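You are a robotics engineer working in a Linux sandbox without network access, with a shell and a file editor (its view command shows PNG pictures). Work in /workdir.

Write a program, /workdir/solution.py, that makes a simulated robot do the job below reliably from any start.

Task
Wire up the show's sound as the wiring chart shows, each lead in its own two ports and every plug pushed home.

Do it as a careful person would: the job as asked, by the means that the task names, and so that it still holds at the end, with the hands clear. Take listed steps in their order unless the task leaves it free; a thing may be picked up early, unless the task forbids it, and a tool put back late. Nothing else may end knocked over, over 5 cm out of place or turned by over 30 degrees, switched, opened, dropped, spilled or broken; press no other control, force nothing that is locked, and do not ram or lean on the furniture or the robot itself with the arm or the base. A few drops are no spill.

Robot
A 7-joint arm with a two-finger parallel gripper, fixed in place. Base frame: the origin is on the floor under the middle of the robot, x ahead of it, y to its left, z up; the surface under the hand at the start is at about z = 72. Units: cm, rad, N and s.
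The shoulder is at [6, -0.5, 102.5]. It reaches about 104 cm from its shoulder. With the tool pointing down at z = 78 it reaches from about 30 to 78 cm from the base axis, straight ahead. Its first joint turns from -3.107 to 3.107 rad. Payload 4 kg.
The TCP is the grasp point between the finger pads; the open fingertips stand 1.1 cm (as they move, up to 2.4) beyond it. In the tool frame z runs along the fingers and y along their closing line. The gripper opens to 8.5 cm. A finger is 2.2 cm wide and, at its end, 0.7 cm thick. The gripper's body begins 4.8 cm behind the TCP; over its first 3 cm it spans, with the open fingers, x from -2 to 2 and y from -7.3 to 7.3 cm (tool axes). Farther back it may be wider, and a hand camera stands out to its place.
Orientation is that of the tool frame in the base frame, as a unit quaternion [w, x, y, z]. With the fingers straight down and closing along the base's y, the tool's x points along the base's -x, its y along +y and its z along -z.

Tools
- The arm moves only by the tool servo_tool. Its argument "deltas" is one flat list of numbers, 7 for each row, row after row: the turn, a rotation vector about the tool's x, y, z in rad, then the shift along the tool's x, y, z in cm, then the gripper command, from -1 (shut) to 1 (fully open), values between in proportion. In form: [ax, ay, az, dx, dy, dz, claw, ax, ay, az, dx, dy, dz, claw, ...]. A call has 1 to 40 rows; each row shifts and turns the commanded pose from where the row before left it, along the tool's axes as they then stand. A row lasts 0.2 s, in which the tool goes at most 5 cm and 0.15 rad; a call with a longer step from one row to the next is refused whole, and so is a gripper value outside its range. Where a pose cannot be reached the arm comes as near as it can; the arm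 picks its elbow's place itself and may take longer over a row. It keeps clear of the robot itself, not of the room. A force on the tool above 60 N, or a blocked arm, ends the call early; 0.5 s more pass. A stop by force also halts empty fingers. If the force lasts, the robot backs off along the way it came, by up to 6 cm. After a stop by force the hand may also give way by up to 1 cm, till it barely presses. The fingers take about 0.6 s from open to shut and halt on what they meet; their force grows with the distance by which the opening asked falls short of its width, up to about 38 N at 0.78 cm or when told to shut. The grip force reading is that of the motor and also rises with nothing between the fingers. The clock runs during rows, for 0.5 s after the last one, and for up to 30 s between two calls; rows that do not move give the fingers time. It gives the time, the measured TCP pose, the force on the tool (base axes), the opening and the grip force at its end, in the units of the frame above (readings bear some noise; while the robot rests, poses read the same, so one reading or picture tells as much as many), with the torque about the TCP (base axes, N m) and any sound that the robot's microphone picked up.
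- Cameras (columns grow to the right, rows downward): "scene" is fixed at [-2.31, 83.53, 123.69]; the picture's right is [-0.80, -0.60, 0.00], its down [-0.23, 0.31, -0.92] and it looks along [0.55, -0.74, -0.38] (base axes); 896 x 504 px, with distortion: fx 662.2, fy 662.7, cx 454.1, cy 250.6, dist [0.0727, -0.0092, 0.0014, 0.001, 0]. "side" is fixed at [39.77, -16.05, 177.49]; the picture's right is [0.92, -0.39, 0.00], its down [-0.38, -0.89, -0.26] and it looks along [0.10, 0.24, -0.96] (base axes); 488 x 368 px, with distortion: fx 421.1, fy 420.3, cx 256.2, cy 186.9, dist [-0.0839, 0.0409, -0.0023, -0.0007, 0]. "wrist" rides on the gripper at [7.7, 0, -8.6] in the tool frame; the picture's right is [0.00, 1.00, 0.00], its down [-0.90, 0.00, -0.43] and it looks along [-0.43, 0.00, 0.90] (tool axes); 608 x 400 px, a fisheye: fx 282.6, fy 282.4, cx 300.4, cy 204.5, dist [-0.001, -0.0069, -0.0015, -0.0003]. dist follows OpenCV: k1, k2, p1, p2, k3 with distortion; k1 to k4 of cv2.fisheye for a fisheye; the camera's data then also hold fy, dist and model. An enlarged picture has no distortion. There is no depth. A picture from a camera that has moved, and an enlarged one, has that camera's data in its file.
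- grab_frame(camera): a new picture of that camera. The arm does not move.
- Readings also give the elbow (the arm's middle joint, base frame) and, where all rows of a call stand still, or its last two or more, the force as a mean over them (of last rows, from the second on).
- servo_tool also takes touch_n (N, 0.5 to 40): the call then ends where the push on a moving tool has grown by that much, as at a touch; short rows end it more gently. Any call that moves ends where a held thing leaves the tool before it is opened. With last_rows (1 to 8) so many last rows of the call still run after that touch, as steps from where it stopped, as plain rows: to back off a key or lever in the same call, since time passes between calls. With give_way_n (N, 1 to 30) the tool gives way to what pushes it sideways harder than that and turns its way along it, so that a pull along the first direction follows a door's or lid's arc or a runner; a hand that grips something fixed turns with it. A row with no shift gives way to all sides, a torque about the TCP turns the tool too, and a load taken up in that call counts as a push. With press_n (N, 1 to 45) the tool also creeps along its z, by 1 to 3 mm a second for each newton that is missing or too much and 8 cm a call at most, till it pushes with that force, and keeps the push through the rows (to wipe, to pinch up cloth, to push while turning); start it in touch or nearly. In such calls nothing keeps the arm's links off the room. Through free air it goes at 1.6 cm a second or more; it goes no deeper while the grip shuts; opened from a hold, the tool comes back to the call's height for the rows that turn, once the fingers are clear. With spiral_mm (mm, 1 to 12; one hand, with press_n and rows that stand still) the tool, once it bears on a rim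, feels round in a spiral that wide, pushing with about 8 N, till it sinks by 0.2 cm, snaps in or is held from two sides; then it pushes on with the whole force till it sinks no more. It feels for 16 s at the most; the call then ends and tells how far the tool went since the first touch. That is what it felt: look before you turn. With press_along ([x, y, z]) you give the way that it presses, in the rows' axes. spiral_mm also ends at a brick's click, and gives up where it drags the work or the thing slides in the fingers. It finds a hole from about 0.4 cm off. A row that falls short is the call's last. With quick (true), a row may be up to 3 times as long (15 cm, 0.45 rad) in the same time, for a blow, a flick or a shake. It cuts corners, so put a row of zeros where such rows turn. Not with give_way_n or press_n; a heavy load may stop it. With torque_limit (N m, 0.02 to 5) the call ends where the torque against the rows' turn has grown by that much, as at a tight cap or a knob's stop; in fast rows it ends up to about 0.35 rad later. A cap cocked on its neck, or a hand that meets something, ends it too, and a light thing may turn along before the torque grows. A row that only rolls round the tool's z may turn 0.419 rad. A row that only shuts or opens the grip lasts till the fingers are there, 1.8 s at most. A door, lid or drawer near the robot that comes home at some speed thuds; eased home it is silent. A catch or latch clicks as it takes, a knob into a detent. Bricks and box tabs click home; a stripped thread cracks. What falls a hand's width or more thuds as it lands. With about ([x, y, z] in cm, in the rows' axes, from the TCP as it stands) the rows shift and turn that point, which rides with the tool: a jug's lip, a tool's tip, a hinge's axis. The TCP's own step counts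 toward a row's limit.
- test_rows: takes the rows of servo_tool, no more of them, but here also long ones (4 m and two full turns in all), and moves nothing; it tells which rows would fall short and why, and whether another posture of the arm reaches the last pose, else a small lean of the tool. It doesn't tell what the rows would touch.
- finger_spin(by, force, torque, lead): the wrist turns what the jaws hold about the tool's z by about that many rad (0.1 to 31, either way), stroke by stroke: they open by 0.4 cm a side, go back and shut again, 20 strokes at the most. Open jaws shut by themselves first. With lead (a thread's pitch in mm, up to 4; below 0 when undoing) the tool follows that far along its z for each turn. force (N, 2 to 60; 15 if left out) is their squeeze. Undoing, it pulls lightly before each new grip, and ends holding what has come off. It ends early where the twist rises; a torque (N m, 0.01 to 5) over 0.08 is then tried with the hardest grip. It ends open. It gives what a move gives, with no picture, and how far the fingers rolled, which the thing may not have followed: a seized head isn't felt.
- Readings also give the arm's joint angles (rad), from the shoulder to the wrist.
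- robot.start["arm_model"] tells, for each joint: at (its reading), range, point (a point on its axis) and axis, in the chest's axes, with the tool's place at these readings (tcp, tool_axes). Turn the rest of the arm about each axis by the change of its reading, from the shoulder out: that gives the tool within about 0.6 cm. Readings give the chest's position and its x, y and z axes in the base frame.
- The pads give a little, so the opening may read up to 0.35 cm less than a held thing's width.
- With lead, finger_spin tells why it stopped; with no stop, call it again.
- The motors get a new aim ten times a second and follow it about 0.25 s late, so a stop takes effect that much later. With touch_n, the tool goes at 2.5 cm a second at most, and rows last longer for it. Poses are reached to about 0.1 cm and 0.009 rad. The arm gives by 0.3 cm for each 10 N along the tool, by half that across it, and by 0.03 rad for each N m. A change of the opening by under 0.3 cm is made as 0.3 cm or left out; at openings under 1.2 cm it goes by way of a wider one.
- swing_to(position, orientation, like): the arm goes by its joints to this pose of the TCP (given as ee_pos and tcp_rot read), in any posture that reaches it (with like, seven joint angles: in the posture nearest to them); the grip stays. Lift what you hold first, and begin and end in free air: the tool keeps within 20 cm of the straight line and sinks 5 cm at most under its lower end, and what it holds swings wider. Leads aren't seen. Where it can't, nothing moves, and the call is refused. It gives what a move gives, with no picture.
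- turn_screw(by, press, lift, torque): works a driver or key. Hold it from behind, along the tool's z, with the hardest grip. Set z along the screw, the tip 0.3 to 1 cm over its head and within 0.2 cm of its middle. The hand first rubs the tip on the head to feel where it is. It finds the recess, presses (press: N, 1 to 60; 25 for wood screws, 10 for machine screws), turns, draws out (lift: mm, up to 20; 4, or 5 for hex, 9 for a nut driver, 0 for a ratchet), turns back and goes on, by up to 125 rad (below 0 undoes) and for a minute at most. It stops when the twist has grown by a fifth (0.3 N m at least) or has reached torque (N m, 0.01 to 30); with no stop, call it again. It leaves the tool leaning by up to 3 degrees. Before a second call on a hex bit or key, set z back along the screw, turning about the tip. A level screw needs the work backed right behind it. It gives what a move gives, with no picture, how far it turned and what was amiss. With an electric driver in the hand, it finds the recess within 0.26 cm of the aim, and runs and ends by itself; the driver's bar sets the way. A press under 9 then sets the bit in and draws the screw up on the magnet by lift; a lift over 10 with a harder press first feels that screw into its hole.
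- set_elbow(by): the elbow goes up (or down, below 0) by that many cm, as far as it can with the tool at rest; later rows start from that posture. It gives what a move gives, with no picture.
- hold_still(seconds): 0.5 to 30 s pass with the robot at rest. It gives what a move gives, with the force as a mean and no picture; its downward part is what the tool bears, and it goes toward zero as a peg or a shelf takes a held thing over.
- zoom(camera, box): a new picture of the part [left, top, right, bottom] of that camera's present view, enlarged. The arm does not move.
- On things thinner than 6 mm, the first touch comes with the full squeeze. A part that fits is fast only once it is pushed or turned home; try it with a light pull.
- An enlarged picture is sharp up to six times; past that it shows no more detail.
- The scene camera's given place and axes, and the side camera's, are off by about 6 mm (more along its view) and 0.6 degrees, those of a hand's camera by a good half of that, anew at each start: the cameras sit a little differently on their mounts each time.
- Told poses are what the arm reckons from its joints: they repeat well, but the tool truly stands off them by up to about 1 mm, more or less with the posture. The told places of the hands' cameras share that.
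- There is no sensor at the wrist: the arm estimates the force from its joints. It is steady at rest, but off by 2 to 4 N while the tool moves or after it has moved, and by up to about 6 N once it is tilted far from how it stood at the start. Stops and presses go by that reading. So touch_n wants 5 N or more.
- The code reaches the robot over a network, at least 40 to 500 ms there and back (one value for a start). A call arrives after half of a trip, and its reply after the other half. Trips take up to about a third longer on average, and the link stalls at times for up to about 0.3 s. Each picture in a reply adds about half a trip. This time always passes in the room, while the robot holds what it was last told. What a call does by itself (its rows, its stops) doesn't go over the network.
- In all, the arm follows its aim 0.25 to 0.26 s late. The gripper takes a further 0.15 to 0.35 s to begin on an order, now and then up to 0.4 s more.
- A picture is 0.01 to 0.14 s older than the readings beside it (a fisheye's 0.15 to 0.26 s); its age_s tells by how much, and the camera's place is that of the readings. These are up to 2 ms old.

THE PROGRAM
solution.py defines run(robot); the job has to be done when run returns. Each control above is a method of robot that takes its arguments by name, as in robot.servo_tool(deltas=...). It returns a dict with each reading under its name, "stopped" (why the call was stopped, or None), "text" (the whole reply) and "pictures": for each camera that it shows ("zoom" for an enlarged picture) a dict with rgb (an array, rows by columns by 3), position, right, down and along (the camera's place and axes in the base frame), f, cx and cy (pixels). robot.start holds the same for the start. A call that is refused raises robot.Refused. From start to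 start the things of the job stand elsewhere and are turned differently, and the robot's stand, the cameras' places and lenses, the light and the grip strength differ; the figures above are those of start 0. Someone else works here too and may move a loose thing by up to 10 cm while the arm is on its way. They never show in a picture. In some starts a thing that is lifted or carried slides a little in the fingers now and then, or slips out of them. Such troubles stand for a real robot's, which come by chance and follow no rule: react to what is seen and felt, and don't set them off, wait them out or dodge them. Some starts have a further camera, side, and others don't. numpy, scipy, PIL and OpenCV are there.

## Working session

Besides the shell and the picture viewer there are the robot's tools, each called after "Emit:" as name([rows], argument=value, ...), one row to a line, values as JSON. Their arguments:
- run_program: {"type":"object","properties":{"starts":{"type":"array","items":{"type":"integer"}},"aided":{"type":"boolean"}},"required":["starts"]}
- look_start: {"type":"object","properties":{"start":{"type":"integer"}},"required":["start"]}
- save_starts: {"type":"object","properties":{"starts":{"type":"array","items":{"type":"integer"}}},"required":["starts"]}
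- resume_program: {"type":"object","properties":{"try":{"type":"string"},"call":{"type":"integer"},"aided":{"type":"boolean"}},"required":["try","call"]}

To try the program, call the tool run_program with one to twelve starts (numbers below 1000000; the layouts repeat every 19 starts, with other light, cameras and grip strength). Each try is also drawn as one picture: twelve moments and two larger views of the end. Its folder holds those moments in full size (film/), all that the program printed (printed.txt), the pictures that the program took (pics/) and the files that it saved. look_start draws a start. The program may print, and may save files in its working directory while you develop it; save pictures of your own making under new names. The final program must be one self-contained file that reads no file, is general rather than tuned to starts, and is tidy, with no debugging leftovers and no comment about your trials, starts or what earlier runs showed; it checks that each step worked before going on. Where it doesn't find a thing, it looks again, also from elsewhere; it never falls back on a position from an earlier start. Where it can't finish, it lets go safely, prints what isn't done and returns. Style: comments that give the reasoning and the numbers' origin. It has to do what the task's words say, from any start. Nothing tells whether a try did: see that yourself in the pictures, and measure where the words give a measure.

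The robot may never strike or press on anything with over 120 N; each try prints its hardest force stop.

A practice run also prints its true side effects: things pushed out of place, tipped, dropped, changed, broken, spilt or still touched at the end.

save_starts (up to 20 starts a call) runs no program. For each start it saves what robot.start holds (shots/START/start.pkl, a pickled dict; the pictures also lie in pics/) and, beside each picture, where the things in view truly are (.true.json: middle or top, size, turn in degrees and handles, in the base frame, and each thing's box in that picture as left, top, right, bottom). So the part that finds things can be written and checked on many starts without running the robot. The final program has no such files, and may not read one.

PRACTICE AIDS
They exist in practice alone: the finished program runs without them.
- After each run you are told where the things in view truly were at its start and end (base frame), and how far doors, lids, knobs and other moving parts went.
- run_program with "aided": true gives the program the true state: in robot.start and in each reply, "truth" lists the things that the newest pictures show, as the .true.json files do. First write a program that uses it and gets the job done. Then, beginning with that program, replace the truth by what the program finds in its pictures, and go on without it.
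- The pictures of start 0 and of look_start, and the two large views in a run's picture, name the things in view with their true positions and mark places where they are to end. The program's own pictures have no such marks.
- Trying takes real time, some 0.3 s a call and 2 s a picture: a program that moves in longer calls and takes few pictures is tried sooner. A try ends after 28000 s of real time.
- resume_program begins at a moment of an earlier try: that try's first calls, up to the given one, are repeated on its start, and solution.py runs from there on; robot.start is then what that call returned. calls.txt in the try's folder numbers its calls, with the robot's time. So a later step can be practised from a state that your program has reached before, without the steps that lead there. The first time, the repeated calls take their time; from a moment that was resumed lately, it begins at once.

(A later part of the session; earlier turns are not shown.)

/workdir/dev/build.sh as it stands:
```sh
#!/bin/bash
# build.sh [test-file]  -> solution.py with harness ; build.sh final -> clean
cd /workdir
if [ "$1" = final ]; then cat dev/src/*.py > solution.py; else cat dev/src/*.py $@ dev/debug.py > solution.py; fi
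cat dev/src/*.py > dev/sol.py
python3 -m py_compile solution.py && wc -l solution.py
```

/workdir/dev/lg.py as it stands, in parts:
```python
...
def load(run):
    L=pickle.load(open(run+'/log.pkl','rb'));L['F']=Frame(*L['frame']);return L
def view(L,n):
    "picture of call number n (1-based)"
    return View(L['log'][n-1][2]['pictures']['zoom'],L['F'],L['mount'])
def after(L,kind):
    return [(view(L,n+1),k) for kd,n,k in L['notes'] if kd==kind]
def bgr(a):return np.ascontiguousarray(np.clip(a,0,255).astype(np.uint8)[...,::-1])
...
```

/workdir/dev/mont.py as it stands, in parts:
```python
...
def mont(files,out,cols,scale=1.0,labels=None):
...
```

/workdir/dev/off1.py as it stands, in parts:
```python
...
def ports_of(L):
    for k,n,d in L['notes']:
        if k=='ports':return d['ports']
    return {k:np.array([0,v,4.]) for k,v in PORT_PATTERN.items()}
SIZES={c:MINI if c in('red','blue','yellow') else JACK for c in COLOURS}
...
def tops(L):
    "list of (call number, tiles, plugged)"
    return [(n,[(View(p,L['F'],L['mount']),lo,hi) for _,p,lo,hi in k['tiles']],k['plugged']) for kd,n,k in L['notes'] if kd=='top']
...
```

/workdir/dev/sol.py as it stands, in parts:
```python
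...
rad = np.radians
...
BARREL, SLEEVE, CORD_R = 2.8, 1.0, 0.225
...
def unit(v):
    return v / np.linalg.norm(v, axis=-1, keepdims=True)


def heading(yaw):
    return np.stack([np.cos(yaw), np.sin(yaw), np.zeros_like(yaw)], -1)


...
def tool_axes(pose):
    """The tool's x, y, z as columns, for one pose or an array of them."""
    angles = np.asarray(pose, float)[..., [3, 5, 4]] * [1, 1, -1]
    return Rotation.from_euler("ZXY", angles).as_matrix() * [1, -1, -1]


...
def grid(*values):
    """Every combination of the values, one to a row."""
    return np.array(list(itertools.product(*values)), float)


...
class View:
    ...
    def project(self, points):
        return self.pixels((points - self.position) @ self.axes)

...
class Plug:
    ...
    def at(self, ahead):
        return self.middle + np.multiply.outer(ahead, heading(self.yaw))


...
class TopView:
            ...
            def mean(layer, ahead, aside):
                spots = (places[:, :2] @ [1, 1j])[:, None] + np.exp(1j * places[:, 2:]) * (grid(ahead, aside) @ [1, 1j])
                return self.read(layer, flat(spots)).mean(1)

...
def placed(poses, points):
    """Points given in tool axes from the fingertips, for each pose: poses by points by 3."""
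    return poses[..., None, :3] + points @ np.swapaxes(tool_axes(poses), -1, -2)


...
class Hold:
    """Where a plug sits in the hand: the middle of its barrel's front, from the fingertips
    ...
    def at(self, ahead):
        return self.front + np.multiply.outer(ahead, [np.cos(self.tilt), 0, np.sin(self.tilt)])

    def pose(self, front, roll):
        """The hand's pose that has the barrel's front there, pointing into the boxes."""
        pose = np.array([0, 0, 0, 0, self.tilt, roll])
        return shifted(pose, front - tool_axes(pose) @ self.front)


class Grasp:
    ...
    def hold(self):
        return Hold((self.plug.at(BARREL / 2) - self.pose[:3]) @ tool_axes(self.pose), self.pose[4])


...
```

```bash
cd /workdir; cat dev/src/f_work.py; cat dev/t3.py; cat dev/t4.py; cat dev/fit1.py
```

```text
# --------------------------------------------------------------------------- the work

class Job:
    """Takes the plugs to their ports, one by one."""

    def __init__(self, arm, desk, wiring):
        self.arm, self.desk, self.wiring = arm, desk, wiring
        self.planner = Planner(arm, desk)
        self.sizes = {colour: MINI if desk.ports[ends[0]][1] > 0 else JACK for colour, ends in wiring.items()}
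        self.tries = dict.fromkeys(wiring, 0)

    def open_ports(self, colour):
        return [name for name in self.wiring[colour] if name not in self.desk.plugged]

    # Getting about.

    def is_clear(self, way, margin):
        poses = np.array([pose for _, pose in self.arm.rows(way, 1.5)])
        here = self.desk.clearance(self.arm.aim, self.arm.opening)
        there = self.desk.clearance(way[-1], self.arm.opening)
        return self.desk.clearance(poses, self.arm.opening).min() > min(margin, here - 0.1, there - 0.1)

    def travel(self, goal):
        """Take the empty hand to a pose, straight or else by way of a height above the boxes."""
        arm = self.arm

        def raised(pose):
            return np.r_[min(pose[0], -4), pose[1], max(pose[2], 18), pose[3:]]

        ways = [[goal], [raised(goal), goal], [raised(arm.aim), goal], [raised(arm.aim), raised(goal), goal]]
        for way in ways:
            if self.is_clear(way, 1.5) and arm.can(*way):
                break
        else:
            self.tidy_posture(goal)
            way = ways[1]
            if not arm.can(*way):
                raise Trouble("a pose is out of reach")
        if not arm.arrive(*way):
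            raise Trouble("the arm was stopped on its way")

    def tidy_posture(self, near):
        """Go by the joints into the plain posture, high up and far from the boxes."""
        arm = self.arm
        arm.move(np.r_[min(arm.aim[0], -6), arm.aim[1], max(arm.aim[2], 26), arm.aim[3:]])
        arm.swing(np.r_[-15, np.clip(near[1], -28, 28), 28, near[3], 0, 0])

    # Looking at the table.

    def tile(self, low, high, height, yaw=0.0):
        """A view of a part of the table from above it, with that part's corners."""
        low, high = np.maximum(low, (-STRIP - 1, -99)), np.minimum(high, (0, 99))
        corners = grid((low[0], high[0] + 0.3), (low[1], high[1]), [0])
        x, y = (low + high) / 2
        pose = viewing_pose(self.arm, corners, (min(x, -6), y, height), yaw)
        self.travel(pose)
        if height > 30 and not self.arm.is_plain():
            go_high(self.arm, pose)
        return self.arm.look(corners), low, high

    def top_view(self, tiles):
        sizes = {colour: size for colour, size in self.sizes.items() if self.open_ports(colour)}
        note('top', tiles=[(len(_SPY.log), t[0].picture, t[1], t[2]) for t in tiles], plugged=dict(self.desk.plugged))
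        return TopView(tiles, sizes, [self.desk.ports[name] for name in self.desk.plugged])

    def scan(self):
        """The whole table before the boxes, in three overlapping tiles."""
        stations = np.array([27.0, -2.0, -31.0])[::1 if self.arm.aim[1] > 0 else -1]
        return self.top_view([self.tile((-STRIP - 1, y - 17), (0, y + 17), 38) for y in stations])

    def look_again(self, grasp):
        """A close view of a plug and its grasp; gives that view and the plug as now seen."""
        plug = grasp.plug
        places = np.array([plug.middle[:2], grasp.pose[:2]])
        top = self.top_view([self.tile(places.min(0) - 5.5, places.max(0) + 5.5, 27, grasp.pose[3])])
        for seen in top.plugs:
            if seen.colour == plug.colour and np.linalg.norm(seen.middle - plug.middle) < 0.8:
                return top, seen
        raise Trouble(f"the {plug.colour} plug is not where it was seen")

    # Handling.

    def come_down(self, grasp):
        """Lower the open fingers to both sides of a thing."""
        arm = self.arm
        arm.opening = grasp.opening
        self.travel(grasp.above(7))
        if not (arm.arrive(grasp.above(1.6), step=2.5) and arm.move(grasp.pose, step=0.6, rest=2)):
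            raise Trouble("the arm was stopped over the table")
        # The arm is soft: on a cord, 0.45 cm thick, it stays high and feels next to nothing.
        if arm.measured()[2] > grasp.pose[2] + 0.3:
            raise Trouble("a finger came down on something")

    def take(self, grasp, width):
        """Shut the fingers on a thing of that width."""
        self.come_down(grasp)
        reading = self.arm.grip(0.0)
        # The pads give, so the reading may be up to 0.35 short.
        if not max(width - 0.35, 0.08) < reading < width + 0.15:
            raise Trouble(f"the fingers shut to {reading:.2f} cm, not {width:.2f}")

    def let_go(self, opening):
        """Open the fingers and draw them straight back."""
        arm = self.arm
        if arm.opening < opening:
            arm.grip(opening)
        arm.aim = arm.measured()
        away = shifted(arm.aim, (-0.5 * (arm.aim[0] > -3 and arm.aim[2] > 2), 0, 0))
        arm.move(away, shifted(away, -7 * tool_axes(away)[:, 2]), step=2)

    def shift(self, top, grasp):
        """Get a plug out into the open, by raking it off the boxes or by its cord."""
        arm = self.arm
        near, plug = self.look_again(grasp)
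        rough, grasp = grasp, self.planner.for_shifting(near, plug)
        if grasp is None:
            self.planner.failed.append(rough)
            raise Trouble("no hold on the lead was found")
        self.planner.failed.append(grasp)       # if it is needed again, it didn't work
        say('SHIFT', grasp.kind, plug.colour, plug.middle[:2], np.degrees(wrap(plug.yaw)), grasp.pose[:3], np.degrees(wrap(grasp.pose[3:])), 'behind', grasp.behind, 'cost', grasp.cost)
        if grasp.kind == "rake":
            self.come_down(grasp)
            arm.move(shifted(grasp.pose, (-7.5 - plug.middle[0], 0, 0)), step=0.8)
            self.let_go(grasp.opening + 0.6)
            return
        held = [self.desk.ports[name] for name in self.wiring[plug.colour] if name in self.desk.plugged]
        ahead = grasp.behind * np.exp(1j * grasp.pose[3])
        cord = near.trace(plug)
        i = np.linalg.norm(cord[:, :2] - grasp.pose[:2], axis=1).argmin()
        if ((cord[i - 2] - cord[i + 2]) @ [1, 1j, 0] / ahead).real < 0:
            ahead = -ahead
        grasp.plug = rough.plug
        goal = self.planner.open_place(top, grasp, ahead, held[0] if held else None)
        pointing = heading(np.angle(ahead) + goal[3] - grasp.pose[3])
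        say('GOAL', goal[:3], np.degrees(wrap(goal[3])), 'plug to', goal[:3] + grasp.behind * pointing)
        # Lifted, the plug hangs free; coming down backwards lays it out before the fingers.
        height = min(grasp.behind + 2, 12)
        over = shifted(goal, 0.5 * height * pointing + (0, 0, height))
        over[0] = min(over[0], -7)
        self.take(grasp, 2 * CORD_R)
        way = [grasp.above(height), over, goal]
        if not (self.is_clear(way, 0.5) and arm.can(*way)):
            raise Trouble("no way to an open place was found")
        arm.move(*way, step=2)
        self.let_go(1.6)

    def look_in_hand(self, hold, size):
        ends = hold.at(np.array([-BARREL - SLEEVE, size[2] + 0.8]))
        return self.arm.look(placed(self.arm.measured(), (ends[:, None] + [(0, -1.5, 0), (0, 1.5, 0)]).reshape(-1, 3)))

    def carry(self, grasp, goal):
        """Lift the plug, turn it well away from the boxes and bring it before its port."""
        arm = self.arm
        lifted = grasp.above(6)
        for x, z in ((-10, 6.5), (-8, 8), (-13, 6.5), (-7, 12), (-10, 16)):
            out = np.r_[min(lifted[0], x), lifted[1], z, lifted[3:]]
            turned = np.r_[x, goal[1], z, goal[3:]]
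            for way in ([lifted, turned, goal], [lifted, out, turned, goal]):
                if self.is_clear(way[:-1], 1.0) and arm.can(*way):
                    if not arm.arrive(*way, step=2.5):
                        raise Trouble("the arm was stopped while it carried a plug")
                    return
        raise Trouble("no way to the port was found")

    def press(self, force, **options):
        """Push straight at the boxes with that force; True if the plug was heard to snap."""
        arm = self.arm
        reply = arm.call("servo_tool", deltas=arm.deltas([np.zeros(6)] * (3 if options else 15)), press_n=force,
                         press_along=tool_axes(arm.aim)[0].tolist(), **options)
        arm.aim = arm.measured()
        return "snap" in reply["text"]

    def plug_in(self, grasp, name):
        arm, port = self.arm, self.desk.ports[name]
        top, plug = self.look_again(grasp)
        rough, grasp = grasp, self.planner.for_plugging(top, plug, port)
        if grasp is None or grasp.cost > rough.cost + 2:
            self.planner.failed.append(rough)
            raise Trouble("seen from close by, the plug can't be taken")
        say('GRASP', plug.colour, name, plug.middle[:2], grasp.pose[:3], np.degrees(wrap(grasp.pose[3:])), grasp.opening, 'cost', grasp.cost)
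        self.planner.failed.append(grasp)
        self.take(grasp, 2 * plug.size[0])
        grasp.pose = arm.measured()
        hold = grasp.hold()
        note('hand', hold=hold, plug=plug, pose=arm.measured()); self.look_in_hand(hold, plug.size)
        roll = self.planner.port_roll(hold, port)
        if roll is None:
            raise Trouble("the port is out of reach with this hold")
        pin = plug.size[2]
        self.carry(grasp, arm.unwound(hold.pose(port - (pin + 1.5, 0, 0), roll)))
        note('hand', hold=hold, plug=plug, pose=arm.measured()); self.look_in_hand(hold, plug.size)
        arm.move(arm.unwound(hold.pose(port - (pin + 0.3, 0, 0), roll)), step=1.2)
        snapped = self.press(12 if TWO_STAGE else 30, spiral_mm=3)
        front = placed(arm.measured(), hold.front[None])[0] - port
        if not snapped and front[0] > -0.9:
            snapped = self.press(32)
        say('FRONT', front, placed(arm.measured(), hold.front[None])[0] - port, snapped)
        note('pushed', hold=hold, plug=plug, pose=arm.measured(), name=name); self.look_in_hand(hold, plug.size)
        if front[0] < -0.9:
            arm.move(shifted(arm.aim, (-3, 0, 0)), np.r_[-12, arm.aim[1], 1.2, arm.aim[3:5], 0], step=2)
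            raise Trouble("the pin did not find the hole")
        self.desk.plugged[name] = plug.colour
        self.planner.failed.remove(grasp)
        self.let_go(2.4)
        patch = port + grid((-5, 0), (-3, 3), (-1, 1))
        self.travel(viewing_pose(arm, patch, port + (-6, 0, 24))); note('seat', name=name, snapped=snapped); arm.look(patch)

    # Choosing.

    def step(self):
        """Look at the table and do the next thing that brings a plug to its port."""
        top = self.scan()
        loose = {}
        for colour in self.wiring:
            plugs = sorted((plug for plug in top.plugs if plug.colour == colour), key=lambda plug: -plug.score)
            if plugs:
                loose[colour] = plugs[:len(self.open_ports(colour))]
        say('SCAN', ' '.join('%s(%.1f %.1f %d %.2f)' % (p.colour[0], *p.middle[:2], np.degrees(wrap(p.yaw)), p.score) for p in top.plugs))

        def urgency(colour):
            # Plugged leads hang over the table, so those nearest the boxes go first.  A lead
            # that is begun is finished, unless it keeps giving trouble.
            return self.tries[colour] // 6, len(self.open_ports(colour)), -max(p.middle[0] for p in loose[colour])

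        for colour in sorted(loose, key=urgency):
            self.tries[colour] += 1
            plugs, direct = loose[colour], []
            for plug in plugs:
                # The first plug goes to the port that keeps its cord off the second.
                y = plugs[-1 if plug is plugs[0] else 0].middle[1]
                name = max(self.open_ports(colour), key=lambda name: abs(self.desk.ports[name][1] - y))
                grasp = self.planner.for_plugging(top, plug, self.desk.ports[name])
                if grasp:
                    direct.append((grasp, name))
            grasp, name = min(direct, key=lambda option: option[0].cost, default=(None, None))
            if grasp is None or grasp.cost > 2:
                shifts = [self.planner.for_shifting(top, plug) for plug in plugs]
                shift = min(filter(None, shifts), key=lambda shift: shift.cost, default=None)
                say('costs', colour, grasp and grasp.cost, shift and (shift.kind, round(shift.cost, 2)))
                if shift and (grasp is None or shift.cost < grasp.cost):
                    return self.shift(top, shift)
            if grasp:
                return self.plug_in(grasp, name)
        raise Trouble("no loose plug can be taken")

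    def run(self):
        for _ in range(24):
            if len(self.desk.plugged) == 2 * len(self.wiring):
                break
            try:
                self.step()
            except Trouble as trouble:
                say('TROUBLE', trouble)
                if self.arm.aim[2] < 8:
                    self.let_go(max(2.2, self.arm.opening))
        self.scan()
        print(len(self.desk.plugged), sum(self.tries.values()))

import os
WIRING = {"red": ("HOST OUT", "MIXER IN 2"), "blue": ("GUEST OUT", "MIXER IN 3"), "yellow": ("STOVE OUT", "MIXER IN 1"),
          "white": ("MIXER A", "RECORDER A"), "green": ("MIXER B", "RECORDER B"), "orange": ("MIXER MON", "SPEAKER IN")}
def run(robot):
    global TWO_STAGE
    n = int(os.getcwd().split('start')[-1].split('/')[0]) if 'start' in os.getcwd() else 0
    TWO_STAGE = n % 2
    arm = Arm(robot)
    ports = find_ports(arm); s = arm.survey
    say('frame', arm.frame.origin, np.degrees(arm.frame.yaw), 'mount', np.degrees(arm.mount[:3]), arm.mount[3:])
    say('counts', np.bincount([n for _, _, n in s.named()], minlength=12), 'miss', np.percentile(s.miss, [50, 90, 100]))
    note('ports', ports=ports)
    patch = grid([12], (-24, 24), [0]).tolist() + grid([28], (-26, 26), [32]).tolist()
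    go_high(arm, viewing_pose(arm, patch, (-20, 0, 44), rad(-110), 0)); note('chart'); arm.look(patch)
    Job(arm, Desk(ports), WIRING).run()

import os
WIRING = {"red": ("HOST OUT", "MIXER IN 2"), "blue": ("GUEST OUT", "MIXER IN 3"), "yellow": ("STOVE OUT", "MIXER IN 1"),
          "white": ("MIXER A", "RECORDER A"), "green": ("MIXER B", "RECORDER B"), "orange": ("MIXER MON", "SPEAKER IN")}
def run(robot):
    n = int(os.getcwd().split('start')[-1].split('/')[0]) // 19
    variant, lean = n % 3, rad((22, 28)[n // 3 % 2])
    arm = Arm(robot)
    ports = find_ports(arm); note('ports', ports=ports)
    job = Job(arm, Desk(ports), WIRING)
    top = job.scan()
    for colour, k, out in (('blue', 1, 1), ('white', 1, 1), ('red', 0, -1), ('orange', 0, -1), ('blue', 0, -1), ('orange', 1, 1)):
        try:
            plug = sorted([p for p in top.plugs if p.colour == colour], key=lambda p: p.middle[0])[k]
            def near(m):
                t = job.top_view([job.tile(m[:2] - 6.5, m[:2] + 6.5, 27, 0)])
                return min([p for p in t.plugs if p.colour == colour], key=lambda p: np.linalg.norm(p.middle - m))
            plug = near(plug.middle); r = plug.size[0]
            opening = 2 * r + (0.25 if variant == 0 else 0.4)
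            yaw = plug.yaw
            pose = across(plug.at(np.array([0.0])), np.array([yaw]), np.zeros(1), np.array([out * lean * np.sign(np.sin(yaw))]), -0.05, opening)[0][0]
            g = Grasp('rake', plug, arm.unwound(pose), opening, 0, 0)
            job.come_down(g); z0 = arm.measured()[2]
            side = heading(yaw + np.pi / 2); side = side * np.sign(side[0]) * out
            low = shifted(g.pose, (0, 0, (0, -0.12, -0.45)[variant]))
            if variant:
                arm.move(low, rest=1); arm.opening = 0; arm.move(low, rest=5)
            o1, z1, f1 = arm.reply['opening'], arm.measured()[2], arm.force()[2]
            up = (0, 0, 1.2 * (variant == 1))
            arm.move(shifted(low, up), shifted(low, 3.2 * side + up), shifted(low, 3.2 * side), step=0.8, rest=3)
            o2, z2 = arm.reply['opening'], arm.measured()[2]
            note('held'); arm.look(placed(arm.measured(), grid((-3, 3), (-3, 3), [0])))
            job.let_go(2 * r + 0.8)
            p2 = near(plug.middle + 1.5 * side)
            say('RES', variant, round(np.degrees(lean)), colour, 'z', np.array([g.pose[2], z0, z1, z2]), 'F', f1, 'o', o1, o2, 'moved', (p2.middle - plug.middle) @ side, 'turn', np.degrees(wrap(p2.yaw - plug.yaw)))
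        except (Trouble, IndexError, ValueError) as e:
            say('RES', variant, colour, 'TROUBLE', repr(e))
            if arm.aim[2] < 8: job.let_go(2.2)
from off1 import *
P=dict(rear=0.0,tip=0.0,rr=0.88,pr=1.0,br=0.99)
def outline(eye, fronts, axes, size, gap):
    """pairs of points just inside and outside the outline: plugs by 2 by points by 3"""
    r, pin_r, pin = size; r=r*P['br'];pin_r=pin_r*P['pr']
    side = unit(np.cross(axes, eye - fronts)); near = np.cross(side, axes)
    ahead = ((eye - fronts) * axes).sum(-1)
    def rim(end, radius, angles):
        t = rad(angles); return np.column_stack([np.full(len(t), end), radius * np.cos(t), radius * np.sin(t)])
    pairs = []
    for d in (-gap, gap):
        a = np.r_[rim(d, r, -np.array([30, 40, 50, 58, 122, 130, 140, 150])),
                  rim(d, r, np.linspace(35, 145, 10)), rim(-BARREL+P['rear'] - d, P['rr'] * r, np.linspace(50, 130, 10)),
                  grid(np.linspace(-0.55, -0.15, 3), (-r - d, r + d), [0]), grid(np.linspace(0.6, pin - 0.35, 3), (-pin_r - d, pin_r + d), [0]),
                  grid([pin+P['tip'] + d], np.linspace(-0.35, 0.35, 6) * pin_r, [0])]
        pairs.append(fronts[:, None] + a @ np.stack([axes, side, near], 1))
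    w=np.ones((len(axes),len(a)));w[:,:8]=np.clip(ahead[:,None]/0.6,0,1)
    return pairs,w

class Edges:
    def __init__(s, view):
        s.view = view; s.cache = {}
    def score(s, fronts, axes, size, gap):
        v = s.view
        if gap not in s.cache:
            px = gap * v.f[0] / np.linalg.norm(fronts[0] - v.position)
            s.cache[gap] = cv2.GaussianBlur(v.rgb.astype(np.float32), (0, 0), 0.7 * px)
        im = s.cache[gap]
        pairs,w=outline(v.position, fronts, axes, size, gap)
        a, b = [cv2.remap(im, v.project(p).astype(np.float32), None, cv2.INTER_LINEAR, borderMode=cv2.BORDER_REPLICATE) for p in pairs]
        e = np.linalg.norm(a - b, axis=-1)
        return (w*e / (e + 20)+(1-w)*0.3).mean(1)

def fit_hand(v, pose, hold, size):
    E = Edges(v); A = tool_axes(pose)
    ax0=hold.at(1)-hold.at(0); down=np.array([-ax0[2],0,ax0[0]])
    ray = unit((pose[:3] - v.position) @ A + hold.at(0)) * [1, 0, 1]
    def geo(c):
        ax = np.column_stack([np.cos(hold.tilt + c[:, 2]), c[:, 4], np.sin(hold.tilt + c[:, 2])])
        return hold.at(0) + c[:, :1] * ax0 + c[:, 1:2] * ray + c[:, 3:4] * [0, 1, 0], ax
    def sc(c, gap):
        f, ax = geo(c); return E.score(pose[:3] + f @ A.T, ax @ A.T, size, gap) - 0.005*((c[:,:3]/[0.6,0.5,0.25])**2).sum(1)
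    c = grid(np.arange(-1.2, 1.21, 0.05), np.arange(-0.9, 0.91, 0.15), rad(np.arange(-30, 31, 3)), (-0.04, 0.04), [0])
    s = sc(c, 0.04); best = c[s.argmax()]
    for k, gap in ((1, 0.03), (0.7, 0.02), (0.5, 0.02), (0.3, 0.02), (0.2, 0.02)):
        c = best + grid(*[(0, -1, 1, -2, 2)] * 5) * [0.02, 0.06, rad(1.5), 0.025, 0.012] * k
        s = sc(c, gap); best = c[s.argmax()]
    f, ax = geo(best[None])
    return best, s.max(), f[0], ax[0]
if __name__=='__main__':
  for s in sys.argv[1:]:
    L=load('runs/014_start'+s);hs=after(L,'hand');print('start',s)
    for i,(v,k) in enumerate(hs):
        h=Hold(k['hold']['front'],k['hold']['tilt']);size=k['plug']['size'];t0=time.time()
        best,q,f,ax=fit_hand(v,k['pose'],h,size)
        d=f+size[2]*ax-h.at(size[2]);c,sn=np.cos(h.tilt),np.sin(h.tilt)
        print('%s %.2f %5.2f %3.0f'%('%d%s'%(i,k['plug']['colour'][0]) if i%2==0 else '',q,d[2]*c-d[0]*sn,np.degrees(best[2])),end=(' >' if i%2==0 else ' | ') if i%8!=7 else '\n')
    print()
```

```bash
cd /workdir; cat dev/lg.py dev/off1.py dev/sum.sh dev/strip.py dev/mont.py dev/fit2.py dev/sc1.py; ls runs; ls runs/014_start0
```

```text
import sys,time,pickle;sys.path.insert(0,'/workdir/dev')
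from sol import *
from mont import mont
np.set_printoptions(suppress=True,linewidth=200)
def load(run):
    L=pickle.load(open(run+'/log.pkl','rb'));L['F']=Frame(*L['frame']);return L
def view(L,n):
    "picture of call number n (1-based)"
    return View(L['log'][n-1][2]['pictures']['zoom'],L['F'],L['mount'])
def after(L,kind):
    return [(view(L,n+1),k) for kd,n,k in L['notes'] if kd==kind]
def bgr(a):return np.ascontiguousarray(np.clip(a,0,255).astype(np.uint8)[...,::-1])
BGR={'red':(0,0,255),'orange':(0,140,255),'yellow':(0,255,255),'green':(0,200,0),'blue':(255,80,0),'white':(255,255,255)}
def draw_top(t,masks=False):
    im=bgr(t.rgb) if hasattr(t,'rgb') else np.zeros(t.points.shape)
    if masks:
        im=np.full_like(im,90).astype(float)
        for c,l in t.layers.items():im+=l[...,None]*(np.array(BGR[c])-90)
        im*=1-t.dark[...,None];im[~t.seen]=(60,0,60);im=np.clip(im,0,255).astype(np.uint8)
    im=np.ascontiguousarray(im[::-1,::-1]);H,W=im.shape[:2]
    t.px=px=lambda p:(int(round(W-1-t.cells(p)[1])),int(round(H-1-t.cells(p)[0])))
    for p in t.plugs:
        l=np.cross([0,0,1],heading(p.yaw))*p.size[0]
        cv2.polylines(im,[np.array([px(p.at(a)+b*l) for a,b in((1.4,1),(1.4,-1),(-1.4,-1),(-1.4,1))])],True,(255,0,255),1)
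        cv2.line(im,px(p.at(1.4)),px(p.at(1.4+p.size[2])),(255,0,255));cv2.putText(im,'%s%.2f'%(p.colour[0],p.score),px(p.middle+[.9,1.5,0]),0,.4,(255,255,0))
    return im
from lg import *
import sol,glob
class R:
    Refused=Exception
    def __init__(s,L):s.start=L['start']
def arm_of(L):
    a=Arm(R(L));a.use_frame(L['F']);a.mount=L['mount'];return a
def ports_of(L):
    for k,n,d in L['notes']:
        if k=='ports':return d['ports']
    return {k:np.array([0,v,4.]) for k,v in PORT_PATTERN.items()}
SIZES={c:MINI if c in('red','blue','yellow') else JACK for c in COLOURS}
if __name__=='__main__':
  for i in range(12):
    L=load('runs/012_start%d'%i);arm=arm_of(L);desk=Desk(ports_of(L));P=Planner(arm,desk)
    zs=[n+1 for n,l in enumerate(L['log']) if l[0]=='zoom'][-3:]
    vs=[view(L,n) for n in zs]
    t0=time.time()
    top=TopView([(v,np.array([-29,v.position[1]-17]),np.array([0,v.position[1]+17])) for v in vs],SIZES,[]);t1=time.time()
    out=[]
    for p in top.plugs:
        g=P.for_plugging(top,p,desk.ports['MIXER IN 2'])
        if g is None or g.cost>2:
            s=P.for_shifting(top,p)
            out.append('%s(%.1f,%.0f) d%s %s'%(p.colour[0],p.middle[0],np.degrees(wrap(p.yaw)),g and round(g.cost,1),s and '%s c%.1f b%.1f r%.0f'%(s.kind,s.cost,s.behind,np.degrees(s.pose[5]))))
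    print(i,len(top.plugs),'%.1f %.1f'%(t1-t0,time.time()-t1),' | '.join(out))
def tops(L):
    "list of (call number, tiles, plugged)"
    return [(n,[(View(p,L['F'],L['mount']),lo,hi) for _,p,lo,hi in k['tiles']],k['plugged']) for kd,n,k in L['notes'] if kd=='top']
def build(L,t):
    ports=ports_of(L);top=TopView(t[1],SIZES,[ports[n] for n in t[2]])
    rgb=np.zeros(top.points.shape,np.float32);best=np.full(top.seen.shape,np.inf);y=top.points[...,1]
    for v,lo,hi in t[1]:
        c,s=v.sample(top.points);o=np.where(s,abs(y-(lo[1]+hi[1])/2),np.inf);rgb[o<best]=c[o<best];best=np.minimum(best,o)
    top.rgb=rgb;return top
def top_at(L,n,wide=None):
    ts=[t for t in tops(L) if t[0]<=n and (wide is None or (len(t[1])>1)==wide)]
    return build(L,ts[-1])
#!/bin/bash
# sum.sh RUNDIR : decisions with call numbers
awk '/^  #/{split($1,a,"#"); n=a[2]; next} !/^(SCAN|costs|frame|counts)/{print "#" n, $0}' $1/debug.txt | sed -E 's/\[ +/[/g; s/ +\]/]/g; s/  +/ /g' | cut -c1-${2:-150}
from off1 import *
# strip.py RUN scale cols n1 n2 ...  : wide scans at or before these calls ('c' suffix: close look, 'm': masks)
L=load(sys.argv[1]);ims=[]
for a in sys.argv[4:]:
    t=top_at(L,int(a.rstrip('cm')),'c' not in a);im=draw_top(t,'m' in a)
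    ims.append(im if 'c' not in a else cv2.resize(im,None,fx=2,fy=2))
mont(ims,'dev/m1.png',int(sys.argv[3]),float(sys.argv[2]),sys.argv[4:])
import cv2,numpy as np,sys
def mont(files,out,cols,scale=1.0,labels=None):
    ims=[]
    for i,f in enumerate(files):
        im=cv2.imread(f) if isinstance(f,str) else f.copy()
        if scale!=1: im=cv2.resize(im,None,fx=scale,fy=scale,interpolation=cv2.INTER_AREA if scale<1 else cv2.INTER_CUBIC)
        cv2.putText(im,str(labels[i]) if labels else (f[-28:] if isinstance(f,str) else str(i)),(5,18),0,0.55,(0,255,255),1,cv2.LINE_AA)
        ims.append(im)
    h=max(i.shape[0] for i in ims);w=max(i.shape[1] for i in ims)
    rows=(len(ims)+cols-1)//cols
    M=np.zeros((rows*h,cols*w,3),np.uint8)
    for k,im in enumerate(ims):
        M[(k//cols)*h:(k//cols)*h+im.shape[0],(k%cols)*w:(k%cols)*w+im.shape[1]]=im
    cv2.imwrite(out,M)
if __name__=='__main__':
    mont(sys.argv[4:],sys.argv[1],int(sys.argv[2]),float(sys.argv[3]))
from fit1 import *
ims=[]
for s,i in ((2,5),(2,9),(2,21),(2,20),(3,5),(9,37)):
    L=load('runs/014_start%d'%s);v,k=after(L,'hand')[i]
    h=Hold(k['hold']['front'],k['hold']['tilt']);size=k['plug']['size'];A=tool_axes(k['pose'])
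    p=outline(v.position,(k['pose'][:3]+A@h.front)[None],(A@(h.at(1)-h.front))[None],size,0)[0][0]
    p=np.r_[p,[k['pose'][:3]+A@h.at(size[2])]]
    im=bgr(255*(v.rgb/255.)**0.7)
    for q in v.project(p):cv2.circle(im,tuple(np.round(q*8).astype(int)),12,(255,0,255),-1,cv2.LINE_AA,3)
    ims.append(im[:,150:458])
mont(ims,'dev/m1.png',6,1.0)
from off1 import *
W={"red": ("HOST OUT", "MIXER IN 2"), "blue": ("GUEST OUT", "MIXER IN 3"), "yellow": ("STOVE OUT", "MIXER IN 1"),
          "white": ("MIXER A", "RECORDER A"), "green": ("MIXER B", "RECORDER B"), "orange": ("MIXER MON", "SPEAKER IN")}
for s in sys.argv[1:]:
    L=load('runs/014_start'+s)
    for t in tops(L):
        ports=ports_of(L);sizes={c:z for c,z in SIZES.items() if any(n not in t[2] for n in W[c])}
        top=TopView(t[1],sizes,[ports[n] for n in t[2]]);out=[]
        for c in sizes:
            n=sum(m not in t[2] for m in W[c]);ps=sorted([p for p in top.plugs if p.colour==c],key=lambda p:-p.score)
            for i,p in enumerate(ps):
                if (i>=n and p.score>0.3) or (i<n and p.score<0.55):out.append('%s%s(%.0f,%.0f)%.2f'%('+' if i>=n else '',c[0],*p.middle[:2],p.score))
            if len(ps)<n and len(t[1])>1:out.append('MISS '+c[0])
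        if out:print(s,t[0],'w' if len(t[1])>1 else 'c',' '.join(out),flush=True)
002_start1
003_start0
004_start0
005_start0
006_start0
007_start0
008_start0
009_start0
010_start0
011_start0
012_start0
012_start1
012_start10
012_start11
012_start2
012_start3
012_start4
012_start5
012_start6
012_start7
012_start8
012_start9
013_start0
013_start1
013_start2
013_start3
013_start4
013_start5
014_start0
014_start1
014_start11
014_start2
014_start3
014_start9
015_start104
015_start28
015_start47
015_start66
015_start85
015_start9
calls.txt
debug.txt
film
film.png
log.pkl
pics
printed.txt
solution.py
```

View /workdir/start0/pics/000_scene.png

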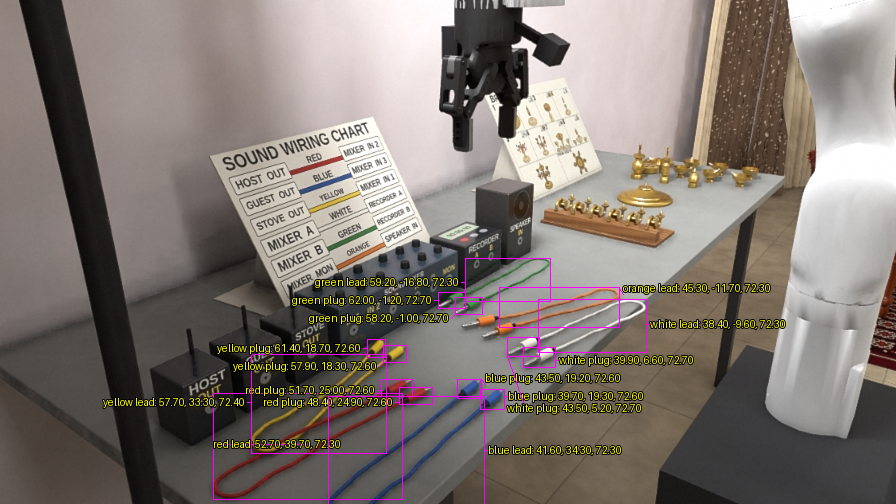

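```bash
cd /workdir; dev/sum.sh runs/014_start2 | head -60; cd dev; python3 - <<'E'
from off1 import *
L=load('../runs/014_start2');print([t[0] for t in tops(L) if len(t[1])>1])
E
```

```text
#52 GRASP green RECORDER B [-5.54 -1.86] [-5.34 -2.26 0.62] [115.49 10. -12.] 2.4 cost 0.95
#63 FRONT [0.04 0.09 -0.39] [0.04 0.09 -0.39] True
#81 SHIFT rake green [-3.39 -4.74] 103.0 [-3.33 -4.72 0.54] [103. 0. -22.] behind 0.0 cost 0.77
#101 GRASP green MIXER B [-6.98 -6.05] [-6.78 -6.45 0.5] [114.32 14. -6.] 2.4 cost 0.32
#112 FRONT [0.01 0.07 -0.36] [0.01 0.07 -0.36] True
#136 GRASP yellow STOVE OUT [-7.04 12.56] [-6.88 12.98 0.32] [-109.31 10. 3.] 2.2 cost 1.07
#147 FRONT [0.3 0.13 -0.41] [0.3 0.13 -0.41] True
#165 SHIFT rake yellow [-3.75 11.51] -81.09 [-3.69 11.52 0.43] [98.91 0. -19.] behind 0.0 cost 0.66
#189 GRASP yellow MIXER IN 1 [-7.24 11.26] [-7.24 11.71 0.22] [-89.73 10. 0.] 2.2 cost 0.39
#200 FRONT [0.28 0.07 -0.28] [0.28 0.07 -0.28] True
#220 GRASP orange SPEAKER IN [-10.73 -14.6] [-10.58 -15.03 0.3] [109.27 14. 0.] 2.4 cost 0.0
#231 FRONT [0.23 0.11 -0.16] [0.23 0.11 -0.16] True
#249 GRASP orange MIXER MON [-18.48 -10.2] [-18.31 -10.62 0.6] [113.06 14. 9.] 2.4 cost 0.57
#260 FRONT [0.02 0.11 -0.53] [0.02 0.11 -0.53] True
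#282 GRASP red HOST OUT [-12.47 8.81] [-12.41 9.26 0.3] [-97.48 14. 0.] 2.2 cost 0.38
#293 FRONT [0.37 0.42 -0.53] [0.37 0.42 -0.53] True
#313 GRASP red MIXER IN 2 [-17.28 24.6] [-17.51 24.99 0.58] [-58.91 14. 9.] 2.2 cost 0.6
#325 FRONT [0.18 0.04 -0.46] [0.18 0.04 -0.46] True
#343 GRASP blue GUEST OUT [-20.18 5.26] [-20.28 5.7 0.3] [-76.94 14. 0.] 2.2 cost 0.12
#356 FRONT [0.37 0.25 -0.52] [0.37 0.25 -0.52] True
#375 GRASP blue MIXER IN 3 [-24.46 5.73] [-24.64 6.14 0.3] [-66.68 14. 0.] 2.2 cost 0.07
#387 FRONT [0.37 0.04 -0.5] [0.37 0.04 -0.5] True
#405 GRASP white MIXER A [-21.33 -13.64] [-21.48 -14.06 0.3] [70.17 14. 0.] 2.4 cost 0.02
#416 FRONT [0.02 0.08 -0.18] [0.02 0.08 -0.18] True
#440 GRASP white RECORDER A [-27.28 7.97] [-27.32 7.52 0.3] [85.45 14. 0.] 2.4 cost 0.0
#452 FRONT [0.08 0.1 -0.36] [0.08 0.1 -0.36] True
[48, 78, 98, 132, 162, 185, 216, 246, 279, 310, 340, 372, 402, 436, 467]
```

```bash
cd /workdir; python3 dev/strip.py runs/014_start2 0.5 2 48 132 216 279 340 402 436 467
```

```text
(no output)
```

View /workdir/dev/m1.png

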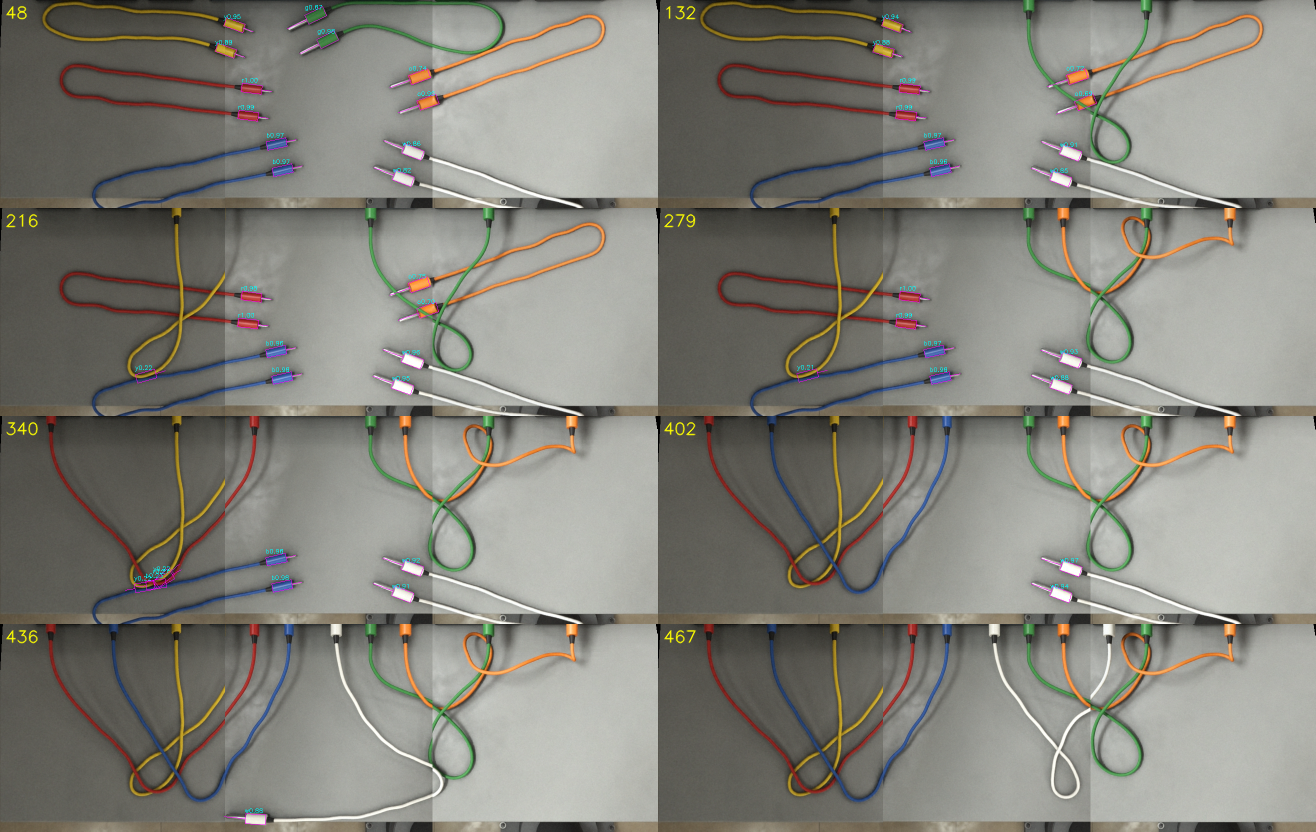

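```bash
cd /workdir; git -C /workdir status >/dev/null 2>&1; cp -r dev/src dev/src_v2; mv dev/src/f_work.py dev/src/g_work.py
cat > dev/src/f_measure.py <<'E'


# ----------------------------------------------------------------------- measuring a plug

def outline_fit(view, size, fronts, axes, width, with_pin):
    """How well the outline of a plug lies on edges of the picture, from 0 to 1.

    There is one trial place for each of fronts (the middle of the barrel's front) and axes.
    Colours are compared across the outline, width cm to either side of it.
    """
    r, pin_r, pin = size
    to_eye = view.position - fronts
    side = unit(np.cross(axes, to_eye))
    basis = np.stack([axes, side, np.cross(side, axes)], 1)
    blur = 0.7 * width * view.f[0] / np.linalg.norm(to_eye[0])
    picture = cv2.GaussianBlur(view.rgb.astype(np.float32), (0, 0), blur)

    def rim(ahead, radius, degrees):
        return np.column_stack([np.full(len(degrees), ahead), radius * heading(rad(degrees))[:, :2]])

    def colours(out):
        # The barrel's rear is rounded off.  The pads hide the sides but for their front end.
        parts = [rim(out, r, np.linspace(35, 145, 10)), rim(-BARREL - out, 0.88 * r, np.linspace(50, 130, 10)),
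                 grid(np.linspace(-0.55 if with_pin else -2.3, -0.15, 3), (-r - out, r + out), [0])]
        if with_pin:
            parts += [grid(np.linspace(0.6, pin - 0.35, 3), (-pin_r - out, pin_r + out), [0]),
                      grid([pin + out], np.linspace(-0.35, 0.35, 6) * pin_r, [0]),
                      rim(out, r, -np.array([30, 40, 50, 58, 122, 130, 140, 150]))]
        px = view.project(fronts[:, None] + np.concatenate(parts) @ basis).astype(np.float32)
        return cv2.remap(picture, px, None, cv2.INTER_LINEAR, borderMode=cv2.BORDER_REPLICATE)

    step = np.linalg.norm(colours(width) - colours(-width), axis=-1)
    edge = step / (step + 20)       # saturates, so that no single glint decides
    if with_pin:        # the far half of the front rim shows only to an eye ahead of it
        shows = np.clip((to_eye * axes).sum(-1, keepdims=True) / 0.6, 0, 1)
        edge[:, -8:] = shows * edge[:, -8:] + (1 - shows) * 0.3
    return edge.mean(1)


def measure_hold(view, pose, hold, size):
    """The hold as this picture of the hand shows it, or None if the plug isn't made out.

    Between the pads a plug can slide two ways and pitch.  Its small freedom to the side is
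    fitted too, lest it spoil the rest.
    """
    axes = tool_axes(pose)
    sight = unit((pose[:3] - view.position) @ axes + hold.front) * [1, 0, 1]
    ways = np.array([hold.at(1) - hold.front, sight, (0, 1, 0)])

    def best_of(trials, width):
        tilts = hold.tilt + trials[:, 3]
        along = np.column_stack([np.cos(tilts), trials[:, 4], np.sin(tilts)])
        fit = outline_fit(view, size, placed(pose, hold.front + trials[:, :3] @ ways), along @ axes.T, width, True)
        fit -= 0.005 * ((trials[:, [0, 1, 3]] / [0.6, 0.5, 0.25]) ** 2).sum(1)      # breaks ties
        return trials[fit.argmax()], fit.max()

    best, fit = best_of(grid(np.linspace(-1.2, 1.2, 49), np.linspace(-0.9, 0.9, 13), (-0.04, 0.04),
                             rad(np.arange(-30, 31, 3)), [0]), 0.04)
    steps = grid(*[(0, -1, 1, -2, 2)] * 5) * [0.02, 0.06, 0.025, rad(1.5), 0.012]
    for scale in (1, 0.7, 0.5, 0.3, 0.2):
        best, fit = best_of(best + scale * steps, 0.03 if scale == 1 else 0.02)
    global FIT; FIT = fit
    return Hold(hold.front + best[:3] @ ways, hold.tilt + best[3]) if fit > 0.5 else None


def measure_gap(view, port, size):
    """How far a plug stands out of its port, from a picture from above; None if none is seen."""
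    trials = grid(np.arange(-0.15, size[2], 0.03), np.linspace(-0.16, 0.16, 9), np.linspace(-0.12, 0.12, 7))
    fronts = port + trials * [-1, 1, 0]
    fit = outline_fit(view, size, fronts, heading(trials[:, 2]), 0.04, False)
    global FIT; FIT = fit.max()
    return trials[fit.argmax(), 0] if fit.max() > 0.45 else None
E
dev/build.sh dev/t3.py; cat > dev/seat1.py <<'E'
from off1 import *
import sol
W={"red": ("HOST OUT", "MIXER IN 2"), "blue": ("GUEST OUT", "MIXER IN 3"), "yellow": ("STOVE OUT", "MIXER IN 1"),
          "white": ("MIXER A", "RECORDER A"), "green": ("MIXER B", "RECORDER B"), "orange": ("MIXER MON", "SPEAKER IN")}
C={n:c for c in W for n in W[c]}
ims=[];lab=[]
for s in (0,1,2,3,9,11):
    L=load('runs/014_start%d'%s);P=ports_of(L);out=[]
    for v,k in after(L,'seat'):
        n=k['name'];g=measure_gap(v,P[n],SIZES[C[n]]);f=sol.FIT
        measure_gap(v,P[n]+[0,2.2,0],SIZES[C[n]])
        out.append('%s%s %s %.2f(%.2f)'%(C[n][0],'*' if k['snapped'] else '',g is not None and round(g,2),f,sol.FIT))
        if f<0.62 or (g is not None and g>0.1): ims.append(bgr(v.rgb));lab.append('%d %s'%(s,out[-1]))
    print(s,' | '.join(out))
    hs=after(L,'hand');out=[]
    for v,k in hs[1::2][:6]:
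        h=Hold(k['hold']['front'],k['hold']['tilt']);t0=time.time();m=measure_hold(v,k['pose'],h,k['plug']['size'])
        out.append('%.2f %s'%(sol.FIT,m and round(np.degrees(m.tilt-h.tilt))))
    print('   ',out,round(time.time()-t0,1))
mont(ims[:15],'dev/m1.png',5,0.5,lab)
E
python3 dev/seat1.py
```

```text
1505 solution.py
0 g* -0.03 0.75(0.46) | g* 0.03 0.67(0.23) | y* 0.03 0.79(0.17) | o* 0.03 0.80(0.29) | r* 0.03 0.72(0.14) | r* 0.03 0.76(0.18) | b* 0.03 0.69(0.14) | b* 0.03 0.72(0.18) | w* 0.0 0.84(0.26) | w* 0.03 0.85(0.19)
    ['0.75 0', '0.71 1', '0.64 1', '0.78 1', '0.60 1', '0.68 0'] 0.5
1 y 0.57 0.82(0.18) | y* 0.06 0.79(0.14) | o* 0.0 0.81(0.29) | o* 0.0 0.81(0.24) | b* 0.12 0.66(0.13) | b 0.48 0.76(0.19) | r* 0.03 0.71(0.13) | r* 0.03 0.75(0.15)
    ['0.72 0', '0.71 0', '0.70 0', '0.74 1', '0.67 0', '0.69 0'] 0.5
2 g* -0.03 0.74(0.52) | g* 0.03 0.67(0.23) | y* 0.03 0.80(0.17) | y* 0.03 0.80(0.13) | o* 0.03 0.82(0.43) | o* 0.06 0.82(0.23) | r* 0.03 0.74(0.17) | r* 0.03 0.75(0.17) | b* 0.03 0.68(0.17) | b* 0.03 0.73(0.18) | w* 0.06 0.86(0.22) | w* 0.0 0.85(0.28)
    ['0.72 0', '0.71 1', '0.66 1', '0.70 1', '0.79 1', '0.79 0'] 0.5
3 y* -0.03 0.77(0.22) | y False 0.39(0.13) | g* 0.0 0.74(0.25) | g* 0.0 0.67(0.20) | r False 0.35(0.15) | r* 0.03 0.75(0.15) | b 0.42 0.69(0.15) | b 0.45 0.74(0.17) | o* 0.0 0.81(0.28)
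    ['0.71 1', '0.61 0', '0.63 22', '0.69 1', '0.70 1', '0.63 1'] 0.4
9 y* 0.06 0.78(0.16) | y 0.51 0.85(0.15) | r 0.66 0.72(0.16) | r* 0.15 0.75(0.16) | b* 0.09 0.65(0.14) | b* 0.09 0.72(0.19) | w* 0.03 0.83(0.20)
    ['0.75 0', '0.75 0', '0.75 0', '0.73 -2', '0.74 0', '0.73 -1'] 0.5
11 y 0.48 0.84(0.41) | r 0.39 0.75(0.19) | r* 0.12 0.77(0.17) | b 0.45 0.67(0.18) | b* 0.06 0.73(0.19) | w* 0.15 0.88(0.20)
    ['0.77 1', '0.65 0', '0.72 2', '0.73 10', '0.77 11', '0.63 1'] 0.4
```

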